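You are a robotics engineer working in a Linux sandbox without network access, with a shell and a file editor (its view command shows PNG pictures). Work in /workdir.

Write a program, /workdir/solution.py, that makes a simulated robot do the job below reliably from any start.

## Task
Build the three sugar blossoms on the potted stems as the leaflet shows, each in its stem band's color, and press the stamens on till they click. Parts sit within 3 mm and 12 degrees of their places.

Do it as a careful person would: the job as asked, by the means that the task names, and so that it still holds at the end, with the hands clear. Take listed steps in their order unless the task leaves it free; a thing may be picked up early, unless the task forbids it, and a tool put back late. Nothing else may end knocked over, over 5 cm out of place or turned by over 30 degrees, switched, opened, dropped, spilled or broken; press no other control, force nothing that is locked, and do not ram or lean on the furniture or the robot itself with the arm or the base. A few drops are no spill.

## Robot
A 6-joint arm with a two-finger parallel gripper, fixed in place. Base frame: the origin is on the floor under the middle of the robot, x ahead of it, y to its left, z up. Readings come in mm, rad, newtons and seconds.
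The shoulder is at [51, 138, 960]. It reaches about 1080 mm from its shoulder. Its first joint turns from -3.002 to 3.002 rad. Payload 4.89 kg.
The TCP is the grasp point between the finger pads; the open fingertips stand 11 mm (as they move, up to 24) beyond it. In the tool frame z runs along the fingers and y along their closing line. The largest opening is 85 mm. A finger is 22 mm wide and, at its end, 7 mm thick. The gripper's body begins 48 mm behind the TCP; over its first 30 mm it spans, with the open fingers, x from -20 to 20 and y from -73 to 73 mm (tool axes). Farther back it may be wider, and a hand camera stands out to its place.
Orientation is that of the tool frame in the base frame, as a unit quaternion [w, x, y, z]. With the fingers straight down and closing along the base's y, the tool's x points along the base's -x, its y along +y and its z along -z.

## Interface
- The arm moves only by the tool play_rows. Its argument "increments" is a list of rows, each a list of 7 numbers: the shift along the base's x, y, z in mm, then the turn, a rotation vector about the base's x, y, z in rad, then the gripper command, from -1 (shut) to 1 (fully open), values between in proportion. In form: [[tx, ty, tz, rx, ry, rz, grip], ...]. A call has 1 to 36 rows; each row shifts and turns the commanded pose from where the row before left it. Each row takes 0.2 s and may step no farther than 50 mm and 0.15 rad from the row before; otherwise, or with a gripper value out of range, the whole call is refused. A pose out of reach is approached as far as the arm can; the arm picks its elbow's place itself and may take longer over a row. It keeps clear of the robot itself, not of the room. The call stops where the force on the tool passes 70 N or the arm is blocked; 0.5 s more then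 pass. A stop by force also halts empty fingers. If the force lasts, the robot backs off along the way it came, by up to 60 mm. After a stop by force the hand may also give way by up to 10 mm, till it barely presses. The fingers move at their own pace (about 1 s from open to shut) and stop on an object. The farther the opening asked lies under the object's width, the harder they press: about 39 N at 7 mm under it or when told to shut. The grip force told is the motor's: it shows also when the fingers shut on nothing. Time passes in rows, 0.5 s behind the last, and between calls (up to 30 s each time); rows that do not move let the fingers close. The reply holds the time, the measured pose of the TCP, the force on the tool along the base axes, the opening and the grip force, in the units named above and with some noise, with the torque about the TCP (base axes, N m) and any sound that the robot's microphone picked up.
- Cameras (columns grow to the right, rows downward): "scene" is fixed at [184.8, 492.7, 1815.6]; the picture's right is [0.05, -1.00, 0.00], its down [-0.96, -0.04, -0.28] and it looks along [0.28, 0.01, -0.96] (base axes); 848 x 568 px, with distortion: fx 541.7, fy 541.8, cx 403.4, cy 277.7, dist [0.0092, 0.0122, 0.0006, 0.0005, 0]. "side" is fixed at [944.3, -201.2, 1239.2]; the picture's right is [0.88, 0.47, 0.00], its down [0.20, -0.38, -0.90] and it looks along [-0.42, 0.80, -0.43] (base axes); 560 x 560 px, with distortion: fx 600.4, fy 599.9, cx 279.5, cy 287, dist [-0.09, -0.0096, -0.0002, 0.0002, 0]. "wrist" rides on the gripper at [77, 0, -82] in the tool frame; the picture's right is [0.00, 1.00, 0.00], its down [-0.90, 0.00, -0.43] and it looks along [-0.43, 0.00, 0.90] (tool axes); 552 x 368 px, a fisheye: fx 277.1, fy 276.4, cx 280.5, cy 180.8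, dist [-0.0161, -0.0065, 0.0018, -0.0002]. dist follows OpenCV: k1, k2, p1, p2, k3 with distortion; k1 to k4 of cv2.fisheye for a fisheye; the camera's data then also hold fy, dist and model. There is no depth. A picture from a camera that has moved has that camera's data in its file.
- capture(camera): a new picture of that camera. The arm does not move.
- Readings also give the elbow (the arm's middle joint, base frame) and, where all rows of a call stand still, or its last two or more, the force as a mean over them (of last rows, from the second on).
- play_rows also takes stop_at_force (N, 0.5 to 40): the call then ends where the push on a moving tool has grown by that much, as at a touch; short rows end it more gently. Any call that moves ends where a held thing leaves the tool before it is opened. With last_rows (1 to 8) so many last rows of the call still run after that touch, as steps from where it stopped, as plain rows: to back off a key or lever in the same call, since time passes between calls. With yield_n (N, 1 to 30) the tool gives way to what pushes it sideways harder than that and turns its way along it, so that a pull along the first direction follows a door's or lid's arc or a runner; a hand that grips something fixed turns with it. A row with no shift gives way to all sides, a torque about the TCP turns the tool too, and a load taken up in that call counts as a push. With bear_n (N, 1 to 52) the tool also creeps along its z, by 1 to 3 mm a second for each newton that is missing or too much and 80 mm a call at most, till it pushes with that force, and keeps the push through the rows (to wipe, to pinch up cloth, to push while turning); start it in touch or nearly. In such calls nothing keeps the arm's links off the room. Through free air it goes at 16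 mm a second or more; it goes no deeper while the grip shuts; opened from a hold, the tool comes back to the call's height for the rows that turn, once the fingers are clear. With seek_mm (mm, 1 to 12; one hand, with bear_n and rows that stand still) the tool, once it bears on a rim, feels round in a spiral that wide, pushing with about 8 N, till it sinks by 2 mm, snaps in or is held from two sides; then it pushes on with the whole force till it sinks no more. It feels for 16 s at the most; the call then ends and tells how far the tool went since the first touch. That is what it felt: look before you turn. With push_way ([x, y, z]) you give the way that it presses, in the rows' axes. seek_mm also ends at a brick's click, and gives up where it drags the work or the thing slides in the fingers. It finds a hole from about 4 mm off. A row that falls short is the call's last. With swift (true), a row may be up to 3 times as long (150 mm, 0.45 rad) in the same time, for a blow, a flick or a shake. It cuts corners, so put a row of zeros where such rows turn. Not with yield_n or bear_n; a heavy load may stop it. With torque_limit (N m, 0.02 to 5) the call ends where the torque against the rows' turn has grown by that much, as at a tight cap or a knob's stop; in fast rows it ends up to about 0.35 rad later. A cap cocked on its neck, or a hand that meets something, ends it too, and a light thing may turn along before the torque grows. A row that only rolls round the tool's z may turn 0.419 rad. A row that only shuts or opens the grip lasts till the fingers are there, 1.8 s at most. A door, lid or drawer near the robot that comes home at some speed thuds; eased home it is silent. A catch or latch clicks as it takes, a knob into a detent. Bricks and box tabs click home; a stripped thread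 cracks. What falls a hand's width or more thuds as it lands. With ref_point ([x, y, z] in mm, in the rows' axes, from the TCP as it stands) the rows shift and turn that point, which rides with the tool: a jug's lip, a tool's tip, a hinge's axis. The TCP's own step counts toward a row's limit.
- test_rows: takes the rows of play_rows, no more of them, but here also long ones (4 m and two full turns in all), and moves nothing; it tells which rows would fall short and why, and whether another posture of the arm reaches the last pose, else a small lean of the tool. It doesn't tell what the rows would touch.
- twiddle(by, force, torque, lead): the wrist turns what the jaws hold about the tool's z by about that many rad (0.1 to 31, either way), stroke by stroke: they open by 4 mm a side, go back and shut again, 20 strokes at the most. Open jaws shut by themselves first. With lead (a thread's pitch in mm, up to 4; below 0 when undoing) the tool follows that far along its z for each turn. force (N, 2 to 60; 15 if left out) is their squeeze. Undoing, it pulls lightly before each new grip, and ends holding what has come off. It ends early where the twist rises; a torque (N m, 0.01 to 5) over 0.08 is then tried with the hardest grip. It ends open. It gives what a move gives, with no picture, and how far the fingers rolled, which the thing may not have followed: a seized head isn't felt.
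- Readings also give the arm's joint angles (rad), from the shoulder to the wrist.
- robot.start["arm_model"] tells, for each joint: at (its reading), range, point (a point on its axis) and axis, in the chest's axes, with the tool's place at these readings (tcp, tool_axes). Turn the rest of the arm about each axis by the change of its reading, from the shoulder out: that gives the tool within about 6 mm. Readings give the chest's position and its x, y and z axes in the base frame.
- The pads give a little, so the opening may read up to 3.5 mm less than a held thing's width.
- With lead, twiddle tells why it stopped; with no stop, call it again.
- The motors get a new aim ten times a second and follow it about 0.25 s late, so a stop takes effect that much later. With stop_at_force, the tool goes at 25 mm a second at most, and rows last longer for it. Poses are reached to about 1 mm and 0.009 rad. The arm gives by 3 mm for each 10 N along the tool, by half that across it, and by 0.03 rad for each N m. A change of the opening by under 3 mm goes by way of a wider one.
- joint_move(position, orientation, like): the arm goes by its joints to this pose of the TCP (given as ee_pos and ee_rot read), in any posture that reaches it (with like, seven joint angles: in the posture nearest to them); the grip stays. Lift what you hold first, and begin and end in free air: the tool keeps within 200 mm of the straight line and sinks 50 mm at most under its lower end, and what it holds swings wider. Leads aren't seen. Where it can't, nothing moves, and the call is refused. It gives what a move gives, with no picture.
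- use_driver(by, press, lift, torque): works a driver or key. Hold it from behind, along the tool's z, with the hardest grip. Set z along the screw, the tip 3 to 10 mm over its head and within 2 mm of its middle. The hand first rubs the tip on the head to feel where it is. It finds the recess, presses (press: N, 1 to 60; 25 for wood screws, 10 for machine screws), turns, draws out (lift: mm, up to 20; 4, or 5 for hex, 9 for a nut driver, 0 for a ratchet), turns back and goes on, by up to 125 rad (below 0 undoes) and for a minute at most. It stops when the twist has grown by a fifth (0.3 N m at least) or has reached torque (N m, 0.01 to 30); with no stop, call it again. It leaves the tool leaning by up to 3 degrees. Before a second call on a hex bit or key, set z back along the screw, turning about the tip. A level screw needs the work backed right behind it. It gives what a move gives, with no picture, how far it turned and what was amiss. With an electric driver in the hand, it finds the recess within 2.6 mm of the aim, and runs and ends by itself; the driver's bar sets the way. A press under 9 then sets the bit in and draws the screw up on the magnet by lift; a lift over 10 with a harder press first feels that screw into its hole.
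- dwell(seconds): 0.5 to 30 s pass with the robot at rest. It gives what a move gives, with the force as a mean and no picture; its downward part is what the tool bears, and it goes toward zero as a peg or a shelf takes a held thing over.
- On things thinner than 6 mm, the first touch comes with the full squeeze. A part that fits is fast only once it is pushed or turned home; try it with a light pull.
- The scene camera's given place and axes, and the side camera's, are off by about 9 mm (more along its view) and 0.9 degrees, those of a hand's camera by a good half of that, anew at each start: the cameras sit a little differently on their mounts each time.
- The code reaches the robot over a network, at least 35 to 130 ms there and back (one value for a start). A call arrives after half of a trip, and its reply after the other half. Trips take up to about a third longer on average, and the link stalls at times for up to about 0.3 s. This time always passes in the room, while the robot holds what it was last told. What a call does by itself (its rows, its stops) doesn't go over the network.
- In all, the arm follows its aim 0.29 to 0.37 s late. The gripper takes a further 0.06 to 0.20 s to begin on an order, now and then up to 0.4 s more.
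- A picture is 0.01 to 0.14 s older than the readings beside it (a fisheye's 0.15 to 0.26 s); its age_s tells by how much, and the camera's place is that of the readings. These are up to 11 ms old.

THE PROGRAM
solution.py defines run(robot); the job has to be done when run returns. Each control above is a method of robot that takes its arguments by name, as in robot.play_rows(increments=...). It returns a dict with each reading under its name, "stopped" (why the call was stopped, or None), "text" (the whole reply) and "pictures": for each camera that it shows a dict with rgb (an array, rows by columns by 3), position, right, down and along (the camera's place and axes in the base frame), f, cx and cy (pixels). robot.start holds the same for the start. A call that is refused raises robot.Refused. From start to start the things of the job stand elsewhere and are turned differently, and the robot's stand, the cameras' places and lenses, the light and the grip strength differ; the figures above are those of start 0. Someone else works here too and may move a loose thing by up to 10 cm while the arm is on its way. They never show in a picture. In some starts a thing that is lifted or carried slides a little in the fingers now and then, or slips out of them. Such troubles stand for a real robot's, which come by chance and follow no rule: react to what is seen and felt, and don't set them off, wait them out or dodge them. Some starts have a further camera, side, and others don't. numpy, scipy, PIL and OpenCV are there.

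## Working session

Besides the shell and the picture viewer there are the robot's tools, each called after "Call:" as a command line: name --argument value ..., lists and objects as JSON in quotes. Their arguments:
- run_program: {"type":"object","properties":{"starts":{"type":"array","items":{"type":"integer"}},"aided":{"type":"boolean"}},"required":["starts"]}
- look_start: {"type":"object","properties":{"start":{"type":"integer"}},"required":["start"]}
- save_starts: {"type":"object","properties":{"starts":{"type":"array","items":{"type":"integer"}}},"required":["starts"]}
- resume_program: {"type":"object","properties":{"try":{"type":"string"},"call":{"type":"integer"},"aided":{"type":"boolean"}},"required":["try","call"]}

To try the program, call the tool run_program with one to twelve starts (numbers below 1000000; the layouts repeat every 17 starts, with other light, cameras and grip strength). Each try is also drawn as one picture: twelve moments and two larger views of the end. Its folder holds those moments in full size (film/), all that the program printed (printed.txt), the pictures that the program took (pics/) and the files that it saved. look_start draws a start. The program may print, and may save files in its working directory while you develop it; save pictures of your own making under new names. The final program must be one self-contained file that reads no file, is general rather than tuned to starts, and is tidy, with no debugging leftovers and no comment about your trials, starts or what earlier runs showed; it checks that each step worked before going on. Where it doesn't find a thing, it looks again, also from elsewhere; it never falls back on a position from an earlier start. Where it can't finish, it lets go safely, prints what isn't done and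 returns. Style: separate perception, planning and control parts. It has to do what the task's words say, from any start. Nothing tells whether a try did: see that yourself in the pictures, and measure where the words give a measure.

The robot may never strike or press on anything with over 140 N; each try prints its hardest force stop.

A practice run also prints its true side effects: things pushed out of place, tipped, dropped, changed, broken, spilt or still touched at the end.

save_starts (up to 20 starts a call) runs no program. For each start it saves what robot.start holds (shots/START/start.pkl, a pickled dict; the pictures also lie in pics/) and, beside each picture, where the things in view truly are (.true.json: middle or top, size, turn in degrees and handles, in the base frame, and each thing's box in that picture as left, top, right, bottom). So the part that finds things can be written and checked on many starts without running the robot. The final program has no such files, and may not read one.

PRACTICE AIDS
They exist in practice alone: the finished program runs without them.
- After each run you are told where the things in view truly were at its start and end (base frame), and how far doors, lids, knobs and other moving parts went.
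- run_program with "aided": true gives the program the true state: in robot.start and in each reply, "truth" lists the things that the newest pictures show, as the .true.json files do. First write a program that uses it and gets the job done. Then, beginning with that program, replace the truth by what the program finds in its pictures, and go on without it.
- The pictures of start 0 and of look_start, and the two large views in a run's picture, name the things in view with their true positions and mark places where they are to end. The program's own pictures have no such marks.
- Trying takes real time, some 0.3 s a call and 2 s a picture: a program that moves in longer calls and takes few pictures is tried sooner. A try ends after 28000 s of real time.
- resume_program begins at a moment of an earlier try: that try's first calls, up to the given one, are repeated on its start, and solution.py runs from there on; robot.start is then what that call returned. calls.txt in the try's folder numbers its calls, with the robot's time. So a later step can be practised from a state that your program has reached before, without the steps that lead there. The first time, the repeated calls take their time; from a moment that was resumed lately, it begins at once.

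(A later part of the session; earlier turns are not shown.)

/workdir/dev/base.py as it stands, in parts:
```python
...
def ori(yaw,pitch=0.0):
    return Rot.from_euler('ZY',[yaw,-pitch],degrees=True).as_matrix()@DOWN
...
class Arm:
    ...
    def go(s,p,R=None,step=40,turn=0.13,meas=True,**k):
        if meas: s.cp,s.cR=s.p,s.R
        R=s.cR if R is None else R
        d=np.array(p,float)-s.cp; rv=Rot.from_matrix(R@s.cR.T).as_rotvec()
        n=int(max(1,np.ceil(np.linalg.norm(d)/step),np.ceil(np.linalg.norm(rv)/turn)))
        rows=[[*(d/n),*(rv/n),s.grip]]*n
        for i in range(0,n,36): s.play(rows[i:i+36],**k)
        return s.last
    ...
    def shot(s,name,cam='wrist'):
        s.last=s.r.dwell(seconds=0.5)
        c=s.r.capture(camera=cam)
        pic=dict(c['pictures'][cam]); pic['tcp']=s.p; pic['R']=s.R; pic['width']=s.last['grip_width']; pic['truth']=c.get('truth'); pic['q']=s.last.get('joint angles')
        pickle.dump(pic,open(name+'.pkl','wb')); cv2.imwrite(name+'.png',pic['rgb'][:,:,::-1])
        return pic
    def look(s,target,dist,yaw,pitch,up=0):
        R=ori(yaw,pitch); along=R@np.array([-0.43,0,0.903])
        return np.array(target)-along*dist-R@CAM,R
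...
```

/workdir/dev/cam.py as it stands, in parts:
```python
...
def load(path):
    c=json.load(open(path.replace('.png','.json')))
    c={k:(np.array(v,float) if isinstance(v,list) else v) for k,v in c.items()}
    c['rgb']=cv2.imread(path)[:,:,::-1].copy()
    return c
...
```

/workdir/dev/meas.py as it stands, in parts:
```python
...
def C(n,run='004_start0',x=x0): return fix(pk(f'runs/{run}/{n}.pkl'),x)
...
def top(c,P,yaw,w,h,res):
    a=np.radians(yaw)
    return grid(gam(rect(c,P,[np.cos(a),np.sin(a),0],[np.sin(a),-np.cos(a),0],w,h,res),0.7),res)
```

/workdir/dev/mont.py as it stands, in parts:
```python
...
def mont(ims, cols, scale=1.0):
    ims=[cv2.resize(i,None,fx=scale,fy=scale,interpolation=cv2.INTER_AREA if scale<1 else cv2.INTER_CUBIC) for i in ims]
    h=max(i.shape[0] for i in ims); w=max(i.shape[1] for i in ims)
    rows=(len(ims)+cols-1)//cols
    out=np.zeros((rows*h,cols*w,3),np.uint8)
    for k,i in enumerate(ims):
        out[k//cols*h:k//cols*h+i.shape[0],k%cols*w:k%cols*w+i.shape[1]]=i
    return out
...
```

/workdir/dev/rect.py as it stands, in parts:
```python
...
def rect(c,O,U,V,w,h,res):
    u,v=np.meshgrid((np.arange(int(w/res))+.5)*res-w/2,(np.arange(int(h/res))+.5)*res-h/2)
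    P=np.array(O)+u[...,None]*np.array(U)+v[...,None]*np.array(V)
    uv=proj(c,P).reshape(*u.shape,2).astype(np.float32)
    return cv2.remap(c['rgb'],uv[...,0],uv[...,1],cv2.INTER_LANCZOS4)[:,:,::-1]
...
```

```bash
cd /workdir; cat dev/cam.py dev/rect.py dev/mont.py dev/calib.py dev/meas.py; sed -n '/^def run/,$p' solution.py
```

```text
import numpy as np, cv2, json, pickle
def load(path):
    c=json.load(open(path.replace('.png','.json')))
    c={k:(np.array(v,float) if isinstance(v,list) else v) for k,v in c.items()}
    c['rgb']=cv2.imread(path)[:,:,::-1].copy()
    return c
def K(c): return np.array([[c['f'],0,c['cx']],[0,c['fy'],c['cy']],[0,0,1.]])
def Rm(c): return np.array([c['right'],c['down'],c['along']])
def ray(c,uv):
    uv=np.array(uv,float).reshape(-1,1,2)
    if c['model']=='fisheye': n=cv2.fisheye.undistortPoints(uv,K(c),np.array(c['dist']))
    else: n=cv2.undistortPoints(uv,K(c),np.array(c['dist']))
    d=np.c_[n.reshape(-1,2),np.ones(len(n))]@Rm(c)
    return d/np.linalg.norm(d,axis=1,keepdims=True)
def onz(c,uv,z):
    d=ray(c,uv); return c['position']+d*((z-c['position'][2])/d[:,2:3])
def proj(c,P):
    q=(np.array(P,float).reshape(-1,3)-c['position'])@Rm(c).T
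    if c['model']=='fisheye':
        r=np.hypot(q[:,0],q[:,1]); th=np.arctan2(r,q[:,2]); k=c['dist']
        td=th*(1+k[0]*th**2+k[1]*th**4+k[2]*th**6+k[3]*th**8); s=td/np.maximum(r,1e-9)
        return np.c_[c['cx']+c['f']*q[:,0]*s,c['cy']+c['fy']*q[:,1]*s]
    return cv2.projectPoints(q,np.zeros(3),np.zeros(3),K(c),np.array(c['dist']))[0].reshape(-1,2)
def tri(obs):
    A=np.zeros((3,3));b=np.zeros(3)
    for c,uv in obs:
        d=ray(c,uv)[0];M=np.eye(3)-np.outer(d,d);A+=M;b+=M@c['position']
    return np.linalg.solve(A,b)
import sys; sys.path.insert(0,'dev')
from cam import *
def pk(p):
    c=pickle.load(open(p,'rb')); return c
def rect(c,O,U,V,w,h,res):
    u,v=np.meshgrid((np.arange(int(w/res))+.5)*res-w/2,(np.arange(int(h/res))+.5)*res-h/2)
    P=np.array(O)+u[...,None]*np.array(U)+v[...,None]*np.array(V)
    uv=proj(c,P).reshape(*u.shape,2).astype(np.float32)
    return cv2.remap(c['rgb'],uv[...,0],uv[...,1],cv2.INTER_LANCZOS4)[:,:,::-1]
def gam(im,g=0.6,k=None):
    im=im.astype(float); k=k or np.percentile(im,99.5)
    return (np.clip(im/k,0,1)**g*255).astype(np.uint8)
import sys, cv2, numpy as np
def mont(ims, cols, scale=1.0):
    ims=[cv2.resize(i,None,fx=scale,fy=scale,interpolation=cv2.INTER_AREA if scale<1 else cv2.INTER_CUBIC) for i in ims]
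    h=max(i.shape[0] for i in ims); w=max(i.shape[1] for i in ims)
    rows=(len(ims)+cols-1)//cols
    out=np.zeros((rows*h,cols*w,3),np.uint8)
    for k,i in enumerate(ims):
        out[k//cols*h:k//cols*h+i.shape[0],k%cols*w:k%cols*w+i.shape[1]]=i
    return out
if __name__=='__main__':
    out,cols,scale=sys.argv[1],int(sys.argv[2]),float(sys.argv[3])
    cv2.imwrite(out,mont([cv2.imread(f) for f in sys.argv[4:]],cols,scale))
import sys; sys.path.insert(0,'dev')
from rect import *
from scipy.spatial.transform import Rotation as Rot
from scipy.optimize import least_squares
import itertools,time
np.set_printoptions(precision=3,suppress=True,linewidth=200)
def fix(c,x):
    c=dict(c); R=Rm(c); 
    u,_,vt=np.linalg.svd(R); R=u@vt
    c['position']=c['position']+R.T@x[:3]
    R2=Rot.from_rotvec(x[3:6]).as_matrix().T@R
    c['right'],c['down'],c['along']=R2
    return c
def local(c,uv):
    c=dict(c); c['right'],c['down'],c['along']=np.eye(3); return ray(c,uv)
def feats(c):
    g=cv2.cvtColor(c['rgb'],cv2.COLOR_RGB2GRAY).astype(np.float32)
    g=np.log(g+8); g=g-cv2.GaussianBlur(g,(0,0),12); g=np.clip(128+g*170,0,255).astype(np.uint8)
    m=np.zeros(g.shape,np.uint8); cv2.circle(m,(280,181),265,255,-1); m[225:,:205]=0; m[225:,350:]=0; m[330:]=0
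    k,d=cv2.SIFT_create(1500,contrastThreshold=0.02,enable_precise_upscale=True).detectAndCompute(g,m)
    d=np.sqrt(d/d.sum(1,keepdims=True))
    return np.array([p.pt for p in k]),d
def calib(cs,verbose=True):
    F=[feats(c) for c in cs]; bf=cv2.BFMatcher()
    M=[]
    for i,j in itertools.combinations(range(len(cs)),2):
        m=[a for a,b in bf.knnMatch(F[i][1],F[j][1],k=2) if a.distance<0.75*b.distance]
        if not m: continue
        M.append((i,j,local(cs[i],F[i][0][[a.queryIdx for a in m]]),local(cs[j],F[j][0][[a.trainIdx for a in m]])))
    def res(x,M):
        C=[fix(c,x) for c in cs]; out=[]
        for i,j,a,b in M:
            a=a@Rm(C[i]); b=b@Rm(C[j]); t=C[j]['position']-C[i]['position']; t=t/np.linalg.norm(t)
            na=np.cross(t,a); nb=np.cross(t,b)
            out.append(277*np.sum(na*b,1)/np.sqrt(np.sum(na**2,1)+np.sum(nb**2,1)))
        return out
    x=np.zeros(6)
    for th,fs in [(15,2),(3,0.5),(1.2,0.3)]:
        M2=[(i,j,a[abs(r)<th],b[abs(r)<th]) for (i,j,a,b),r in zip(M,res(x,M))]
        s=least_squares(lambda x:np.concatenate(res(x,M2)),x,loss='cauchy',f_scale=fs,x_scale=[1,1,1,.003,.003,.003]); x=s.x
    r=s.fun; cov=np.linalg.inv(s.jac.T@s.jac)*np.mean(r**2)
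    if verbose:
        print('x',x[:3],x[3:]*1000,'sd',np.sqrt(np.diag(cov))*[1,1,1,1e3,1e3,1e3],'n',len(r),'med',np.median(abs(r)))
        print([(i,j,len(r),round(float(np.median(r)),2)) for (i,j,a,b),r in zip(M2,res(x,M2)) if len(r)>15])
    return x
if __name__=='__main__':
    R='runs/004_start0/'
    t=time.time()
    x=calib([pk(R+n+'.pkl') for n in ['pot0','pot1','pot2','pot3','pot4','pot5','g0']]); print(time.time()-t)
    x=calib([pk(R+n+'.pkl') for n in ['pot0','pot1','pot2','pot3','pot4','pot5','g0','stem0','stem1','cs','lp','sm','lg']])
    np.save('dev/x0.npy',x)
    import glob
    x=calib([pk(f) for f in sorted(glob.glob('runs/003_start0/*.pkl'))])
import sys; sys.path.insert(0,'dev')
from calib import *
from mont import mont
x0=np.load('dev/x0.npy')
def C(n,run='004_start0',x=x0): return fix(pk(f'runs/{run}/{n}.pkl'),x)
def grid(im,res,step=5):
    h,w=im.shape[:2]; im=im.copy(); o=im.copy()
    for k in range(-30,31):
        col=(0,0,255) if k==0 else (255,255,0)
        X=int(round(w/2+k*step/res-.5));Y=int(round(h/2+k*step/res-.5))
        cv2.line(o,(X,0),(X,h),col,1); cv2.line(o,(0,Y),(w,Y),col,1)
    return cv2.addWeighted(im,.65,o,.35,0)
def side(c,P,w,h,res):
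    P=np.array(P,float); d=P-c['position']; d[2]=0; d/=np.linalg.norm(d)
    return grid(gam(rect(c,P,[d[1],-d[0],0],[0,0,-1],w,h,res),0.7),res)
def top(c,P,yaw,w,h,res):
    a=np.radians(yaw)
    return grid(gam(rect(c,P,[np.cos(a),np.sin(a),0],[np.sin(a),-np.cos(a),0],w,h,res),0.7),res)
def run(robot):
    a=Arm(robot)
    a.go([600,450,1024],ori(45),meas=False)
    jobs=[('leaftip',[684,427,781],139,-20,85,69,8),('leaftip0',[753,369,781],139,0,85,69,8),('calyx',[613,379,787],49+18,20,38,21,17),('large',[321,802,789],46+18,20,70,50,12),('large2',[386,740,789],46,20,70,52,12),('small',[262,740,789],46-18,20,55,36,16),('small2',[327,678,789],46-18,0,55,36,18),('stamen',[715,290,783],49,20,24,6,20)]
    for n,P,yaw,pitch,op,g,ext in jobs:
        print('=====',n); P=np.array(P,float)
        a.grip=G(op); R=ori(yaw,pitch); T=P-R[:,2]*ext
        a.go([T[0]*.95,T[1]*.95,1000],R,meas=False); a.go(T+[0,0,35],meas=False)
        servo(a,T,n=3)
        a.shot(n+'0')
        a.setgrip(G(g),5)
        print(truth(a.shot(n+'1'),P))
        a.play([[0,0,3,0,0,0,a.grip]]*5)
        a.play([[0,0,30,0,0,0,a.grip],[-30,-30,0,0,0,0,a.grip],[30,30,0,0,0,0,a.grip],[0,0,-20,0,0,0,a.grip]]); a.last=robot.dwell(seconds=5); a.show()
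        print(truth(a.shot(n+'2'),P+[0,0,20]))
        servo(a,T+[0,0,8],n=3); a.play([[0,0,-1,0,0,0,a.grip]]*7,stop_at_force=4); a.setgrip(G(op),3); a.go(a.p+[0,0,40]); print(truth(a.shot(n+'3'),P))
        a.go([a.cp[0]*.95,a.cp[1]*.95,1000],meas=False)
    # stamen on the middle stem, to learn the click
    BL,BR,TL=np.array([501,849,750.]),np.array([807,543,750.]),np.array([601,947,1017.])
    def L(u,v): return BL+u*(BR-BL)+v*(TL-BL)
    a.grip=1
    for k,(u,v,d,yaw,pi) in enumerate([(0.62,0.68,128,45,42),(0.87,0.68,128,45,42),(0.87,0.22,128,25,33)]):
        p,R=a.look(L(u,v),d,yaw,pi); q=p.copy(); q[:2]-=30; q[2]=max(q[2],1020)
        a.go(q,R); a.go(p+[-15,-15,10]); a.go(p,stop_at_force=6); a.shot('leaflet%d'%k); a.go(p+[-15,-15,10]); a.go(q)
```

```bash
cd /workdir; tail -n +151 runs/007_start0/printed.txt | cut -c1-200; R=runs/007_start0; python dev/mont.py /tmp/a.png 3 1 $R/leaftip2.png $R/calyx2.png $R/large2.png $R/large22.png $R/small2.png $R/stamen2.png; python dev/mont.py /tmp/b.png 2 1.5 $R/leaflet0.png $R/leaflet1.png $R/leaflet2.png
```

```text
t243.8 [711.7, 284.0, 826.3] err [ 2.3 -2.7 -0.6] [-0. -2. -5.] F [-0.8, 0.2, -0.1] M [-0.03, -0.02, -0.02] w 12.6 29.7  ['mean force: [0.03, 0.08, 0.05]']
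{'name': 'stamen', 'centre': [717.0, 290.0, 808.0], 'yaw': 140.0, 'tilt': 0, 'size': [13.0, 13.0, 18.0]}
t245.9 [710.6, 283.1, 810.0] err [ 0.4 -2.4 -0.5] [-0. -2. -5.] F [-0.3, 0.8, -0.2] M [0.0, -0.02, -0.02] w 12.6 30.8  
t246.8 [711.7, 285.3, 810.5] err [ 1.8 -2.1 -0.4] [-0. -2. -5.] F [0.6, -0.4, -0.1] M [-0.01, 0.01, -0.01] w 12.6 30.2  
t247.7 [709.8, 285.1, 810.4] err [ 1.1 -2.5 -0.6] [-0. -2. -5.] F [0.3, 0.2, -0.1] M [0.01, 0.04, 0.0] w 12.6 30.1  
t248.6 [709.5, 285.9, 810.4] err [ 0.5 -2.  -0.7] [-0. -2. -5.] F [-0.6, 0.1, -0.3] M [0.0, 0.02, 0.0] w 12.6 30.0  
t250.6 [709.8, 286.5, 808.6] err [ 0.8 -1.4  4.5] [-0. -2. -5.] F [0.5, -0.7, 0.1] M [-0.02, 0.02, -0.01] w 12.6 29.9 stopped in row 7: the force on the tool changed by as much as was asked; the comma
t252.3 [709.6, 287.5, 808.5] err [ 0.6 -0.4  4.4] [-0. -2. -5.] F [0.6, 0.4, 0.1] M [-0.01, 0.01, 0.03] w 23.6 0.1  ['mean force: [0.07, -0.04, 0.07]']
t253.2 [709.4, 287.4, 849.3] err [-0.2 -0.1  0.8] [-1. -3. -0.] F [-0.2, 0.1, 0.7] M [0.02, -0.03, 0.03] w 23.6 0.1  
{'name': 'stamen', 'centre': [715.0, 290.0, 784.0], 'yaw': 147.0, 'tilt': 0, 'size': [13.0, 13.0, 18.0]}
t255.9 [674.9, 272.0, 1000.6] err [ 0.8 -1.1  0.6] [0. 0. 0.] F [-0.2, 0.4, -0.1] M [0.02, 0.01, 0.01] w 23.6 0.1  
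t258.9 [724.1, 691.6, 1019.5] err [-0.3  0.  -0.5] [-2.  2.  1.] F [1.0, -0.5, -0.4] M [0.03, 0.01, 0.01] w 84.8 0.1  
t260.0 [738.7, 706.6, 982.4] err [-0.7  0.   1.2] [ 1. -2.  0.] F [0.6, -0.6, -0.2] M [-0.01, -0.03, 0.01] w 84.8 0.0  
t261.7 [753.7, 721.2, 970.4] err [-0.7 -0.4 -0.8] [0. 0. 0.] F [0.0, 0.6, -0.2] M [-0.01, 0.03, -0.03] w 84.8 0.1  
t263.8 [739.4, 706.6, 982.8] err [0.  0.  1.6] [ 2. -1.  0.] F [0.4, -0.1, 1.0] M [0.01, 0.03, 0.02] w 84.8 0.1  
t264.9 [724.1, 691.4, 1019.2] err [-0.3 -0.2 -0.8] [-1.  2.  0.] F [-0.4, 0.3, 0.6] M [-0.01, -0.01, 0.01] w 84.8 0.0  
t266.2 [801.8, 614.9, 1019.7] err [ 0.9 -0.2 -0.3] [1. 0. 2.] F [0.1, -0.8, -0.5] M [0.04, 0.01, 0.03] w 84.8 0.1  
t267.3 [815.7, 630.3, 981.9] err [-0.2  0.2  0.7] [0. 0. 0.] F [-0.6, 0.0, -0.1] M [0.02, 0.03, 0.0] w 84.8 0.1  
t268.9 [830.8, 645.5, 969.3] err [-0.1  0.4 -1.9] [0. 0. 0.] F [0.3, 0.0, 0.7] M [0.05, -0.03, -0.01] w 84.8 0.0  
t271.0 [815.6, 629.6, 980.6] err [-0.3 -0.5 -0.6] [ 1. -2. -0.] F [0.9, -0.6, 0.0] M [0.01, 0.0, 0.01] w 84.8 0.0  
t272.1 [800.9, 615.2, 1020.6] err [0.  0.1 0.6] [-1.  2.  0.] F [-0.1, 0.2, 0.2] M [-0.01, 0.0, 0.01] w 84.8 0.0  
t273.4 [760.7, 574.7, 1020.6] err [1.4 0.3 0.6] [ 2. -5. -1.] F [-0.4, 0.4, 0.0] M [-0.01, -0.04, -0.04] w 84.8 0.1  
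t275.1 [774.0, 587.2, 860.2] err [-0.3 -2.2  1.3] [-6.  1. -2.] F [0.0, 0.3, 0.1] M [-0.02, -0.03, -0.04] w 84.8 0.1  
t276.8 [788.2, 604.9, 848.4] err [-1.1  0.5 -0.5] [1. 0. 2.] F [-0.4, -0.7, 1.3] M [0.06, 0.01, 0.0] w 84.8 0.1  
t278.9 [773.6, 588.8, 858.9] err [-0.7 -0.6  0. ] [2. 0. 1.] F [-0.3, -0.5, 0.2] M [0.01, 0.0, 0.02] w 84.8 0.0  
t280.6 [760.4, 575.7, 1020.2] err [1.1 1.3 0.2] [-3. -1. -3.] F [-0.2, -0.1, 0.0] M [-0.01, 0.01, 0.01] w 84.8 0.0  
```

View /tmp/a.png

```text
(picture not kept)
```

View /tmp/b.png

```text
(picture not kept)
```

```bash
cd /workdir; cat > /tmp/l.py <<'E'
import sys; sys.path.insert(0,'dev')
from meas import *
BL,BR,TL=np.array([501,849,750.]),np.array([807,543,750.]),np.array([602,946.5,1017.])
U=(BR-BL)/np.linalg.norm(BR-BL); V=(TL-BL); V-=U*(V@U); V/=np.linalg.norm(V)
def L(u,v): return BL+u*(BR-BL)+v*(TL-BL)
a=gam(rect(C('leaflet0','007_start0'),L(.62,.74),U,-V,110,90,0.13),0.8)
b=gam(rect(C('leaflet2','007_start0'),L(.87,.24),U,-V,110,90,0.13),0.8)
cv2.imwrite('/tmp/a.png',mont([a,b],2))
E
python /tmp/l.py
```

```text
(no output)
```

View /tmp/a.png

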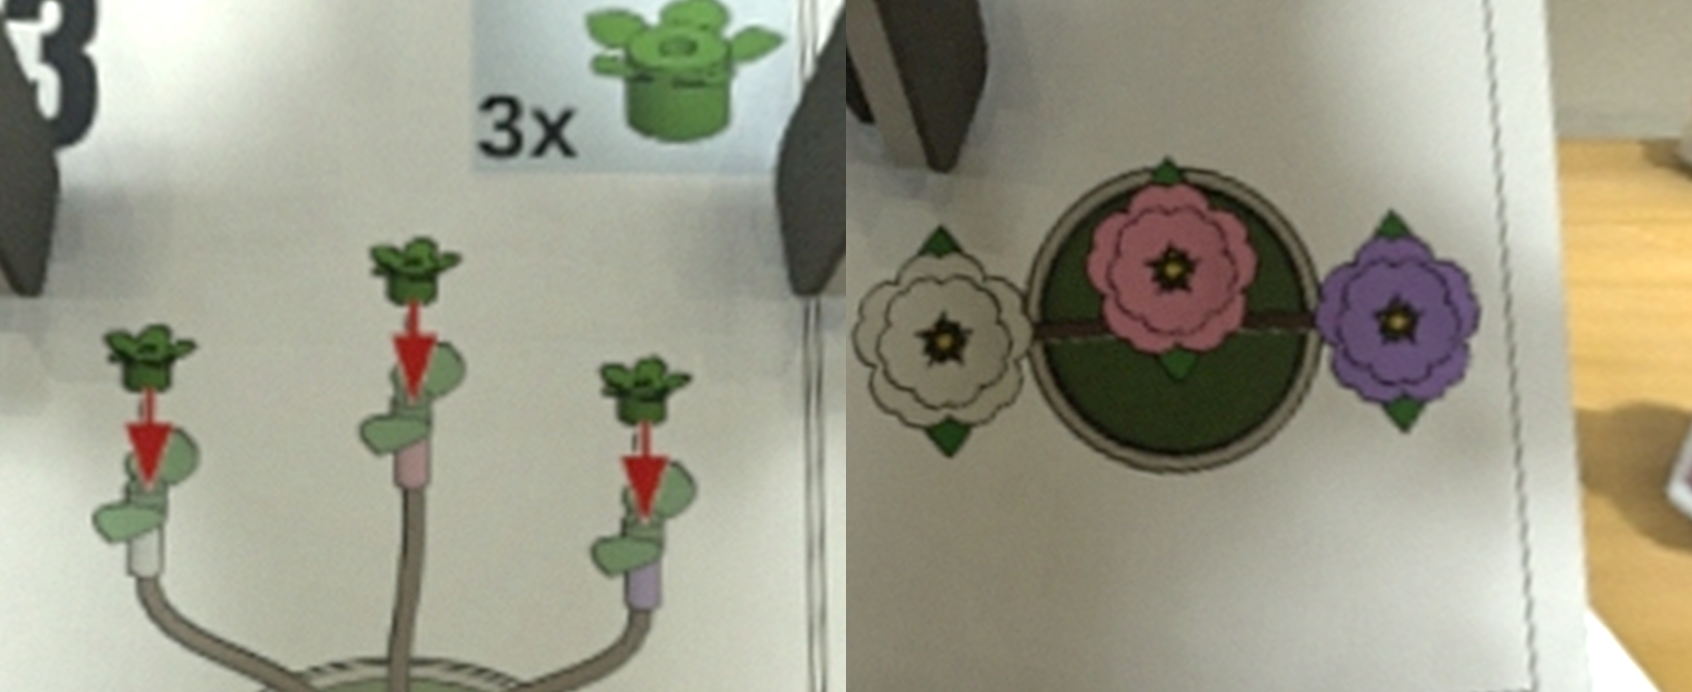

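```bash
cd /workdir; cat > /tmp/l.py <<'E'
import sys; sys.path.insert(0,'dev')
from meas import *
ims=[]
def T(n,run,P,yaw,w,res):
    ims.append(top(C(n,run),P,yaw,w,w,res))
c=C('lg'); 
for t in c['truth']: print(t['name'],t['centre'],t['yaw'])
T('large22','007_start0',[320,802,789],-44,70,0.125)
T('large2','007_start0',[386,740,789],-44,70,0.125)
T('leaftip2','007_start0',[753,369.5,780],-41,84,0.15)
T('lg','004_start0',[386,740,789],-44,70,0.125)
T('sm','004_start0',[262,740,789],-44,56,0.1)
T('cs','004_start0',[647,350,787],-41,42,0.075)
cv2.imwrite('/tmp/a.png',mont(ims,3))
E
python /tmp/l.py; python dev/mont.py /tmp/b.png 4 0.5 shots/{1,2,3,5,6,7,9,10,12,13,14,16}/pics/*scene.png
```

```text
Traceback (most recent call last):
  File "/tmp/l.py", line 7, in <module>
    for t in c['truth']: print(t['name'],t['centre'],t['yaw'])
             ~^^^^^^^^^
TypeError: 'NoneType' object is not iterable
```

View /tmp/a.png

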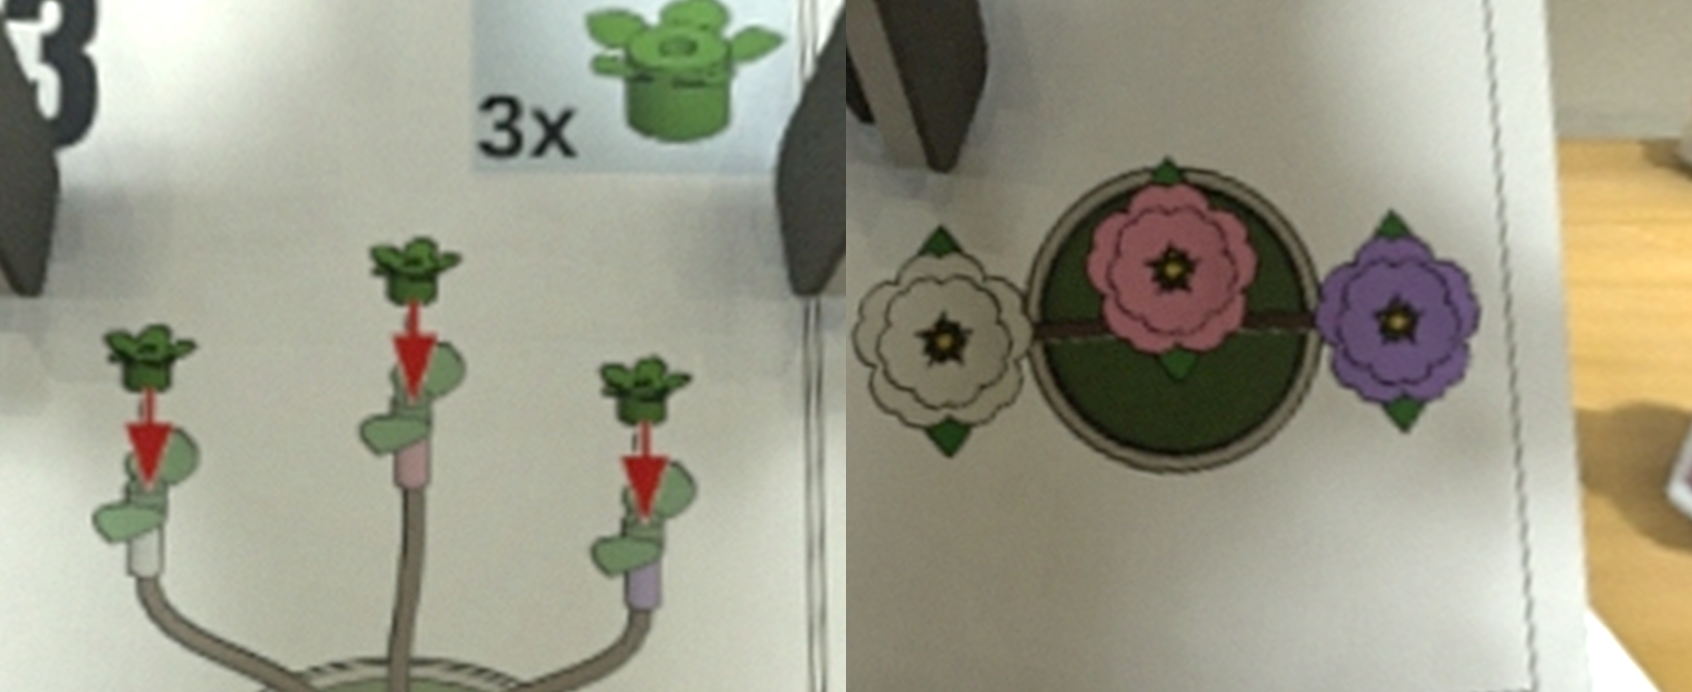

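View /tmp/b.png

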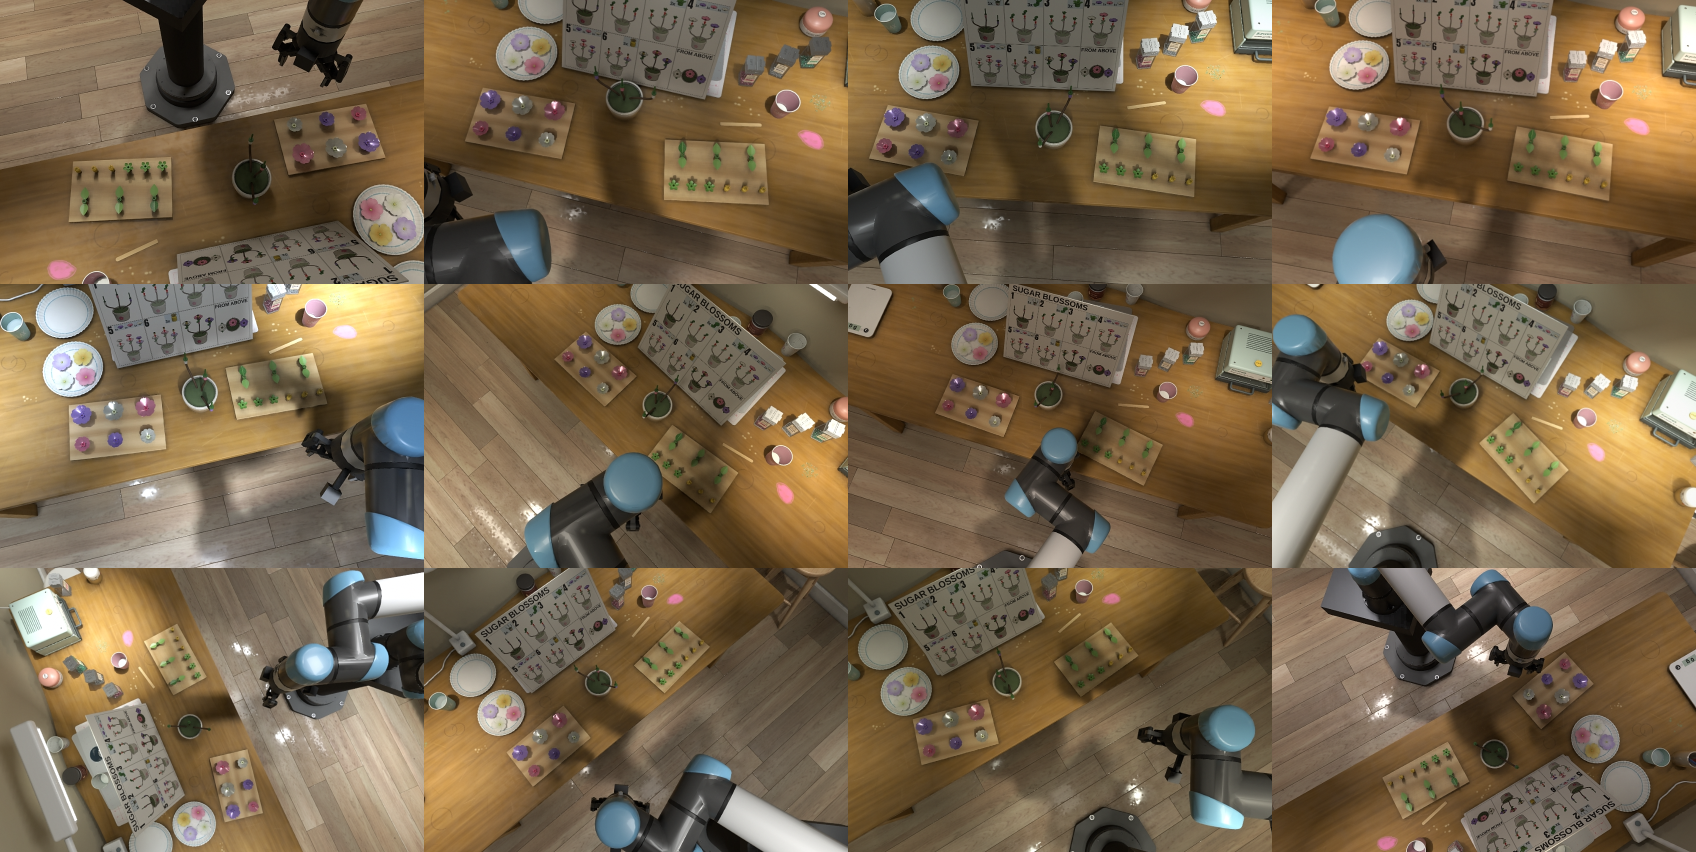

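```bash
cd /workdir; python - <<'E'
import json,glob
for s in (6,2):
    f=glob.glob(f'shots/{s}/pics/*scene*.true.json')[0]
    T=json.load(open(f)); T=T if isinstance(T,list) else T.get('things',T)
    for t in T: print(s,{k:t[k] for k in t if k in('name','centre','yaw','size','middle','turn')})
E
python - <<'E'
import pickle
s=pickle.load(open('/workdir/shots/6/start.pkl','rb'))
for k,v in s.items():
    if k not in('pictures','text'): print(k,v)
print({k:(v if k!='rgb' else v.shape) for k,v in s['pictures']['wrist'].items()})
E
```

```text
6 {'name': 'potted stems', 'centre': [530.0, 706.0, 851.0], 'size': [164.0, 100.0, 202.0], 'yaw': -121.0}
6 {'name': 'leaf pair', 'centre': [648.0, 629.0, 778.0], 'size': [21.0, 74.0, 6.0], 'yaw': -48.0}
6 {'name': 'calyx', 'centre': [572.0, 590.0, 781.0], 'size': [28.0, 26.0, 12.0], 'yaw': -48.0}
6 {'name': 'large petal ring', 'centre': [363.0, 887.0, 782.0], 'size': [58.0, 55.0, 14.0], 'yaw': -51.0}
6 {'name': 'small petal ring', 'centre': [353.0, 764.0, 782.0], 'size': [43.0, 41.0, 14.0], 'yaw': -51.0}
6 {'name': 'leaf pair', 'centre': [709.0, 562.0, 778.0], 'size': [21.0, 74.0, 6.0], 'yaw': -48.0}
6 {'name': 'calyx', 'centre': [602.0, 556.0, 781.0], 'size': [28.0, 26.0, 12.0], 'yaw': -48.0}
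6 {'name': 'large petal ring', 'centre': [419.0, 818.0, 782.0], 'size': [58.0, 55.0, 14.0], 'yaw': -51.0}
6 {'name': 'small petal ring', 'centre': [239.0, 903.0, 782.0], 'size': [43.0, 41.0, 14.0], 'yaw': -51.0}
6 {'name': 'leaf pair', 'centre': [769.0, 496.0, 778.0], 'size': [21.0, 74.0, 6.0], 'yaw': -48.0}
6 {'name': 'calyx', 'centre': [632.0, 523.0, 781.0], 'size': [28.0, 26.0, 12.0], 'yaw': -48.0}
6 {'name': 'large petal ring', 'centre': [306.0, 957.0, 782.0], 'size': [58.0, 55.0, 14.0], 'yaw': -51.0}
6 {'name': 'small petal ring', 'centre': [296.0, 833.0, 782.0], 'size': [43.0, 41.0, 14.0], 'yaw': -51.0}
6 {'name': 'stamen', 'centre': [662.0, 489.0, 784.0], 'size': [13.0, 13.0, 18.0], 'yaw': 132.0}
6 {'name': 'stamen', 'centre': [692.0, 456.0, 784.0], 'size': [13.0, 13.0, 18.0], 'yaw': 132.0}
6 {'name': 'stamen', 'centre': [723.0, 423.0, 784.0], 'size': [13.0, 13.0, 18.0], 'yaw': 132.0}
2 {'name': 'potted stems', 'centre': [533.0, 680.0, 851.0], 'size': [164.0, 100.0, 202.0], 'yaw': 130.0}
2 {'name': 'leaf pair', 'centre': [587.0, 475.0, 778.0], 'size': [21.0, 74.0, 6.0], 'yaw': -34.0}
2 {'name': 'calyx', 'centre': [522.0, 419.0, 781.0], 'size': [28.0, 26.0, 12.0], 'yaw': -34.0}
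2 {'name': 'large petal ring', 'centre': [290.0, 815.0, 782.0], 'size': [58.0, 55.0, 14.0], 'yaw': -41.0}
2 {'name': 'small petal ring', 'centre': [300.0, 691.0, 782.0], 'size': [43.0, 41.0, 14.0], 'yaw': -41.0}
2 {'name': 'leaf pair', 'centre': [661.0, 425.0, 778.0], 'size': [21.0, 74.0, 6.0], 'yaw': -34.0}
2 {'name': 'calyx', 'centre': [559.0, 394.0, 781.0], 'size': [28.0, 26.0, 12.0], 'yaw': -34.0}
2 {'name': 'large petal ring', 'centre': [357.0, 755.0, 782.0], 'size': [58.0, 55.0, 14.0], 'yaw': -41.0}
2 {'name': 'small petal ring', 'centre': [165.0, 810.0, 782.0], 'size': [43.0, 41.0, 14.0], 'yaw': -41.0}
2 {'name': 'leaf pair', 'centre': [736.0, 376.0, 778.0], 'size': [21.0, 74.0, 6.0], 'yaw': -34.0}
2 {'name': 'calyx', 'centre': [597.0, 369.0, 781.0], 'size': [28.0, 26.0, 12.0], 'yaw': -34.0}
2 {'name': 'large petal ring', 'centre': [222.0, 874.0, 782.0], 'size': [58.0, 55.0, 14.0], 'yaw': -41.0}
2 {'name': 'small petal ring', 'centre': [233.0, 751.0, 782.0], 'size': [43.0, 41.0, 14.0], 'yaw': -41.0}
2 {'name': 'stamen', 'centre': [634.0, 343.0, 784.0], 'size': [13.0, 13.0, 18.0], 'yaw': 146.0}
2 {'name': 'stamen', 'centre': [671.0, 318.0, 784.0], 'size': [13.0, 13.0, 18.0], 'yaw': 146.0}
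2 {'name': 'stamen', 'centre': [708.0, 293.0, 784.0], 'size': [13.0, 13.0, 18.0], 'yaw': 146.0}
stopped None
time_s 0.0
ee_pos [470.5, 356.6, 1044.5]
ee_rot [0.0, 0.0, 1.0, 0.0]
wrist_force [0.2, 0.1, 0.3]
moment [0.01, 0.02, -0.02]
grip_width 85.2
gripper_force 0.1
joint angles [0.466, 0.11, 0.0, 1.707, 1.819, 1.571, 0.466]
elbow [101.0, 29.1, 1381.8]
chest position [0.1, 0.2, 959.8]
chest axes [[1.0, 0.0, 0.0], [0.0, 1.0, 0.0], [0.0, 0.0, 1.0]]
arm_model {'at': [0.46618, 0.11065, 0.0, 1.70728, 1.81793, 1.5708, 0.46618], 'range': [[-2.96706, 2.96706], [-1.65806, 1.95477], [0.0, 0.0], [0.03491, 2.86234], [-1.15192, 4.76475], [-2.96706, 2.96706], [-3.05433, 3.05433]], 'point': [[60.0, 0.0, 0.0], [-2.0, 123.3, 0.0], [-2.0, 123.3, 0.0], [98.8, 27.3, 422.4], [438.3, 198.2, 326.5], [381.2, 311.7, 326.5], [470.5, 356.6, 226.5]], 'axis': [[0.0, 0.0, 1.0], [-0.4495, 0.8933, 0.0], [0.0, 0.0, 0.0], [-0.4495, 0.8933, 0.0], [0.4495, -0.8933, 0.0], [-0.8933, -0.4495, 0.0], [0.0, 0.0, -1.0]], 'slides': [False, False, False, False, False, False, False], 'tcp': [470.5, 356.6, 84.5], 'tool_axes': [[-1.0, -0.0001, 0.0], [-0.0001, 1.0, 0.0], [0.0, 0.0, -1.0]]}
{'position': array([ 392.8,  356.5, 1125.6]), 'right': array([8.e-04, 1.e+00, 4.e-04]), 'down': array([ 0.9025, -0.001 ,  0.4308]), 'along': array([ 0.4308,  0.    , -0.9025]), 'f': 277.1, 'cx': 280.5, 'cy': 180.8, 'fy': 276.4, 'dist': array([-0.0161, -0.0065,  0.0018, -0.0002]), 'model': 'fisheye', 'age_s': 0.216, 'rgb': (368, 552, 3)}
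```

```bash
cd /workdir; cp dev/base.py solution.py; cat >> solution.py <<'E'

def run(robot):
    a=Arm(robot); a.show=lambda:None
    T=robot.start['truth']
    if isinstance(T,dict): T=T.get('scene',sum(T.values(),[]))
    def nearest(name):
        return np.array(min((t for t in T if t['name']==name),key=lambda t:np.hypot(*t['centre'][:2]))['centre'],float)
    a.go([a.cp[0],a.cp[1],1040],ori(45),meas=False)
    for n,name in [('leaf','leaf pair'),('calyx','calyx'),('stamen','stamen'),('large','large petal ring'),('small','small petal ring')]:
        P=nearest(name); P[2]=786
        first=True
        for k,(yaw,pitch,d) in enumerate([(45,-25,142),(45,8,138),(20,30,135),(-25,5,138),(85,25,135),(120,0,138)]):
            p,R=a.look(P,d,yaw,pitch)
            if first: a.go([p[0],p[1],1040],R,meas=False); first=False
            a.go(p+[0,0,12],R,meas=False); a.go(p,R,meas=False); a.shot(n+str(k)); print(n,k,(a.p-p).round(1),a.last['stopped'])
            a.go(p+[0,0,12],R,meas=False)
        a.go([a.cp[0],a.cp[1],1040],meas=False); a.go(a.cp,ori(45),meas=False)
    t=[t for t in T if t['name']=='potted stems'][0]; y=np.radians(t['yaw']); X=np.array([np.cos(y),np.sin(y),0]); Y=np.array([-np.sin(y),np.cos(y),0])
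    O=np.array([*t['centre'][:2],0])-5*Y
    S=[O+76*X+[0,0,905],O+20*Y+[0,0,925],O-76*X+[0,0,895],O+[0,0,880]]
    for j,P in enumerate(S):
        for k,(yaw,pitch) in enumerate([(45,0),(45,25),(0,20),(90,20)]):
            d=135
            while a.look(P,d,yaw,pitch)[0][2]<975+(30 if j==3 else 0): d+=3
            p,R=a.look(P,d,yaw,pitch)
            a.go(p+[0,0,12],R,meas=False); a.go(p,R,meas=False); a.shot('stem%d%d'%(j,k)); print(j,k,d,(a.p-p).round(1),a.last['stopped'])
            a.cp,a.cR=a.p,a.R
            a.go(a.cp+[0,0,12],meas=True)
    a.go([500,500,1050],ori(45))
E
```

```text
(no output)
```

Call:
run_program --starts '[6]' --aided true

```text
start 6: the program ran to its end; ended at 293 s after 247 calls; force stops 0; side effects: none; picture: runs/008_start6/film.png
truly, at the start (base frame, mm): potted stems middle [530.0, 706.0, 851.0], turned -121.0 degrees; leaf pair middle [648.0, 629.0, 778.0], turned -48.0 degrees; calyx middle [572.0, 590.0, 781.0], turned -48.0 degrees; large petal ring middle [363.0, 887.0, 782.0], turned -51.0 degrees; small petal ring middle [353.0, 764.0, 782.0], turned -51.0 degrees; leaf pair middle [709.0, 562.0, 778.0], turned -48.0 degrees; calyx middle [602.0, 556.0, 781.0], turned -48.0 degrees; large petal ring middle [419.0, 818.0, 782.0], turned -51.0 degrees; small petal ring middle [239.0, 903.0, 782.0], turned -51.0 degrees; leaf pair middle [769.0, 496.0, 778.0], turned -48.0 degrees; calyx middle [632.0, 523.0, 781.0], turned -48.0 degrees; large petal ring middle [306.0, 957.0, 782.0], turned -51.0 degrees; small petal ring middle [296.0, 833.0, 782.0], turned -51.0 degrees; stamen middle [662.0, 489.0, 784.0], turned 132.0 degrees; stamen middle [692.0, 456.0, 784.0], turned 132.0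 degrees; stamen middle [723.0, 423.0, 784.0], turned 132.0 degrees
truly, at the end (base frame, mm): potted stems middle [530.0, 706.0, 851.0], turned -121.0 degrees; leaf pair middle [648.0, 629.0, 778.0], turned -48.0 degrees; calyx middle [572.0, 590.0, 781.0], turned -48.0 degrees; large petal ring middle [363.0, 887.0, 782.0], turned -51.0 degrees; small petal ring middle [353.0, 764.0, 782.0], turned -51.0 degrees; leaf pair middle [709.0, 562.0, 778.0], turned -48.0 degrees; calyx middle [602.0, 556.0, 781.0], turned -48.0 degrees; large petal ring middle [419.0, 818.0, 782.0], turned -51.0 degrees; small petal ring middle [239.0, 903.0, 782.0], turned -51.0 degrees; leaf pair middle [769.0, 496.0, 778.0], turned -48.0 degrees; calyx middle [632.0, 523.0, 781.0], turned -48.0 degrees; large petal ring middle [306.0, 957.0, 782.0], turned -51.0 degrees; small petal ring middle [296.0, 833.0, 782.0], turned -51.0 degrees; stamen middle [662.0, 489.0, 784.0], turned 132.0 degrees; stamen middle [692.0, 456.0, 784.0], turned 132.0 degrees; stamen middle [723.0, 423.0, 784.0], turned 132.0 degrees
leaf 0 [-66.1 -98.2   1.5] None
leaf 1 [-67.6 -98.4   1.9] None
leaf 2 [-66.1 -98.    1.7] None
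leaf 3 [-67.1 -97.4   1.8] None
leaf 4 [-65.7 -99.4   1. ] None
leaf 5 [-67.2 -98.8   1.6] None
calyx 0 [-66.6 -97.9   0.8] None
calyx 1 [-66.9 -97.8   0.8] None
calyx 2 [-65.6 -99.1   0.9] None
calyx 3 [-65.6 -99.8   0.4] None
calyx 4 [-64.9 -99.1   1.2] None
calyx 5 [-65.9 -99.2   0.8] None
stamen 0 [ -64.8 -100.    -0.4] None
stamen 1 [ -66.9 -100.     0.5] None
stamen 2 [-66.7 -99.6   1.1] None
stamen 3 [-65.7 -99.6   0.5] None
stamen 4 [ -65.  -100.2   -0.5] None
stamen 5 [ -65.  -100.7    0.8] None
large 0 [ -52.3 -122.4    1.9] None
large 1 [ -51.9 -123.3   -0.2] None
large 2 [ -51.4 -123.4   -0.5] None
large 3 [ -51.6 -122.9    0.4] None
large 4 [-5.100e+01 -1.237e+02 -1.000e-01] None
large 5 [ -52.  -123.8   -0. ] None
small 0 [ -52.1 -122.5   -1. ] None
small 1 [ -51.2 -124.2   -0.5] None
small 2 [ -51.1 -123.7    0.3] None
small 3 [ -51.8 -123.6    0.8] None
small 4 [ -51.4 -123.7    0.3] None
small 5 [ -51.1 -124.5    0.2] None
0 0 171 [ -52.5 -122.7    2.2] None
0 1 177 [-0.5 -0.6 -1.6] None
0 2 174 [ 2.1 -0.7  1.1] None
0 3 174 [ 0.  -1.1 -1. ] None
1 0 147 [-1.1 -0.4 -1.3] None
1 1 147 [0.6 1.1 0.9] None
1 2 144 [-0.   0.   0.3] None
1 3 144 [1.3 0.6 0.1] None
2 0 180 [ -5.6 -20.9  -0.3] None
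2 1 192 [0.  0.8 0. ] None
2 2 189 [-0.7  1.5 -0.7] None
2 3 189 [-0.5 -1.2  1.7] None
3 0 231 [-0.2 -0.7  0.3] None
3 1 264 [0.7 0.7 1.1] None
3 2 252 [-0.2  0.  -1. ] None
3 3 252 [-0.1 -0.8 -0.7] None
```

```bash
cd /workdir; sed -n '/^def run/,$p' runs/006_start0/solution.py | head -40; head -c 2500 runs/006_start0/printed.txt; wc runs/006_start0/printed.txt; head -c 1200 runs/007_start0/calls.txt
```

```text
def run(robot):
    a=Arm(robot); log=[]
    def step(d,rv=(0,0,0),tag='',extra=0,**k):
        rows=[[*map(float,d),*map(float,rv),1.0]]+[[0,0,0,0,0,0,1.0]]*extra
        l=robot.play_rows(increments=rows,**k); a.last=l
        a.cp=a.cp+d; a.cR=Rot.from_rotvec(rv).as_matrix()@a.cR
        log.append((tag,a.cp.copy(),a.cR.copy(),a.p,a.R,l['joint angles']))
    a.go([600,600,1000],ori(45),meas=False)
    t=np.array([-600,540,0.])/807; r=np.array([540,600,0.])/807; z=np.array([0,0,1.])
    for tag,v in [('tan',t),('rad',r),('z',z)]:
        for s in [1]*14+[-1]*14: step(0.25*s*v,tag=tag)
    for tag,ax,L in [('w2',r,242),('w1',t,242)]:
        for s in [1]*14+[-1]*14:
            rv=ax*s*0.25/L; arm=np.array([0,0,-242.])+(100*r if tag=='w1' else 0)
            step(np.cross(rv,arm),rv,tag)
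    rng=np.random.default_rng(0)
    for k in range(30):
        d=rng.normal(0,6,3); d=d-0.3*(a.cp-[600,600,1000]); step(d,tag='rand')
    pickle.dump(log,open('log.pkl','wb'))
    a.go([600,600,1000],ori(45),meas=False)
    jobs=[('leaftip',[684,427,781],139,-20,85,-1,15),('leaftip0',[753,369,781],139,0,85,-1,8),('calyx',[613,379,787],49+18,20,38,-1,19),('large',[321,802,789],46+18,20,70,-1,14),('small',[262,740,789],46-18,20,55,-1,17),('stamen',[715,290,783],49,20,24,-1,20)]
    for n,P,yaw,pitch,op,g,ext in jobs:
        print('=====',n); P=np.array(P,float)
        a.grip=G(op); R=ori(yaw,pitch); T=P-R[:,2]*ext
        a.go([a.cp[0]*.9,a.cp[1]*.9,1000],meas=False); a.go([T[0]*.9,T[1]*.9,1000],R,meas=False); a.go(T+[0,0,35],meas=False)
        servo(a,T,n=3)
        a.shot(n+'0')
        a.setgrip(g,3)
        print(truth(a.shot(n+'1'),P))
        a.play([[0,0,3,0,0,0,a.grip]]*5)
        a.play([[0,0,30,0,0,0,a.grip],[-40,-40,0,0,0,0,a.grip],[40,40,0,0,0,0,a.grip],[0,0,-20,0,0,0,a.grip]]); a.last=robot.dwell(seconds=5); a.show()
        print(truth(a.shot(n+'2'),P+[0,0,20]))
        servo(a,T+[0,0,8],n=3); a.play([[0,0,-1,0,0,0,a.grip]]*7,stop_at_force=4); a.setgrip(G(op),3); a.go(a.p+[0,0,40]); print(truth(a.shot(n+'3'),P))
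t2.9 [600.1, 601.3, 999.3] err [ 0.1  1.3 -0.7] [-1.  2.  3.] F [-0.5, 0.6, -0.2] M [0.01, -0.01, -0.03] w 85.2 0.1  
t156.2 [600.3, 598.9, 1000.3] err [ 0.3 -1.1  0.3] [2. 1. 0.] F [-0.3, 0.1, -0.2] M [-0.01, 0.01, 0.01] w 85.2 0.1  
===== leaftip
t157.5 [540.6, 539.8, 1000.2] err [ 0.6 -0.2  0.2] [ 5. -2.  0.] F [1.3, 0.4, 0.5] M [0.03, 0.01, 0.0] w 85.2 0.0  
t160.8 [611.7, 387.8, 1001.4] err [-0.4  0.5  1.4] [ 0. -3.  2.] F [-0.8, -0.1, -0.5] M [0.02, -0.01, -0.02] w 85.2 0.0  
t162.5 [677.8, 431.8, 831.5] err [-2.3  1.4  1.4] [-2.  0. -1.] F [0.8, 0.0, -0.7] M [0.0, 0.04, -0.01] w 85.2 0.0  
t163.4 [677.9, 430.7, 797.4] err [-1.9 -0.3  1.6] [-1. -1. -1.] F [0.0, -0.2, -0.3] M [-0.01, 0.03, 0.0] w 85.2 0.0  
t164.3 [680.0, 431.9, 795.3] err [-1.4  0.6  0.7] [-1. -1. -1.] F [-0.5, -0.8, 0.4] M [0.02, -0.01, 0.0] w 85.2 0.1  
t165.2 [679.8, 430.8, 795.5] err [-1.4  0.2  0.5] [ 1. -3. -0.] F [0.1, 0.1, 0.1] M [0.02, 0.0, 0.04] w 85.2 0.1  
t168.4 [679.8, 431.6, 800.7] err [-1.4  1.   5.7] [-7.  4. -2.] F [-5.2, -0.2, 12.7] M [-0.13, 0.07, -0.06] w 7.2 24.7 stopped in row 1: the held thing left the tool; the commanded pose is now the measured one ['mean force: [0.09, 0.76, 1.92]', 'stopped in row 1: the held thing left the tool; the commanded pose is now the measured one']
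{'name': 'leaf pair', 'centre': [685.0, 427.0, 793.0], 'yaw': -40.0, 'tilt': 82, 'size': [21.0, 74.0, 6.0]}
t171.3 [680.6, 430.4, 811.5] err [-0.6 -0.2  1.5] [-1.  6.  1.] F [-0.3, -0.1, -0.2] M [0.02, 0.02, -0.01] w 5.7 38.6  
Traceback (most recent call last):
  File "solution.py", line 85, in run
    a.play([[0,0,30,0,0,0,a.grip],[-40,-40,0,0,0,0,a.grip],[40,40,0,0,0,0,a.grip],[0,0,-20,0,0,0,a.grip]]); a.last=robot.dwell(seconds=5); a.show()
    ~~~~~~^^^^^^^^^^^^^^^^^^^^^^^^^^^^^^^^^^^^^^^^^^^^^^^^^^^^^^^^^^^^^^^^^^^^^^^^^^^^^^^^^^^^^^^^^^^^^^^^
  File "solution.py", line 20, in play
    s.last=s.r.play_rows(increments=[[float(x) for x in r] for r in rows],**k)
           ~~~~~~~~~~~~~^^^^^^^^^^^^^^^^^^^^^^^^^^^^^^^^^^^^^^^^^^^^^^^^^^^^^^
Refused: row 2 steps farther than a row can  29  366 2516 runs/006_start0/printed.txt
1 3.1 s play_rows
2 7.3 s play_rows
3 9.0 s play_rows
4 9.9 s play_rows
5 10.8 s play_rows
6 11.7 s play_rows
7 12.8 s dwell
8 12.9 s capture
9 15.0 s play_rows
10 16.1 s dwell
11 16.2 s capture
12 17.9 s play_rows
13 19.4 s play_rows
14 25.0 s dwell
15 26.1 s dwell
16 26.3 s capture
17 27.2 s play_rows
18 29.3 s play_rows
19 31.0 s play_rows
20 32.0 s play_rows
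21 33.1 s dwell
22 33.2 s capture
23 35.1 s play_rows
24 36.4 s play_rows
25 38.1 s play_rows
26 39.1 s play_rows
27 40.0 s play_rows
28 40.9 s play_rows
29 42.0 s dwell
30 42.1 s capture
31 44.4 s play_rows
32 45.5 s dwell
33 45.6 s capture
34 47.3 s play_rows
35 48.8 s play_rows
36 54.4 s dwell
37 55.5 s dwell
38 55.6 s capture
39 56.5 s play_rows
40 57.4 s play_rows
41 58.3 s play_rows
42 59.2 s play_rows
43 61.3 s play_rows
44 62.8 s play_rows
45 63.7 s play_rows
46 64.8 s dwell
47 64.8 s capture
48 66.6 s play_rows
49 69.5 s play_rows
50 71.2 s play_rows
51 72.0 s play_rows
52 72.9 s play_rows
53 74.0 s dwell
54 74.1 s capture
55 76.2 s play_rows
56 77.3 s dwell
57 77.6 s capture
58 79.3 s play_rows
59 80.8 s play_rows
60 86.4 s dwell
61 87.5 s dwell
62 87.6 s capture
63 88.5 s play_rows
64 89.4 s play_rows
65 90.3 s p
```

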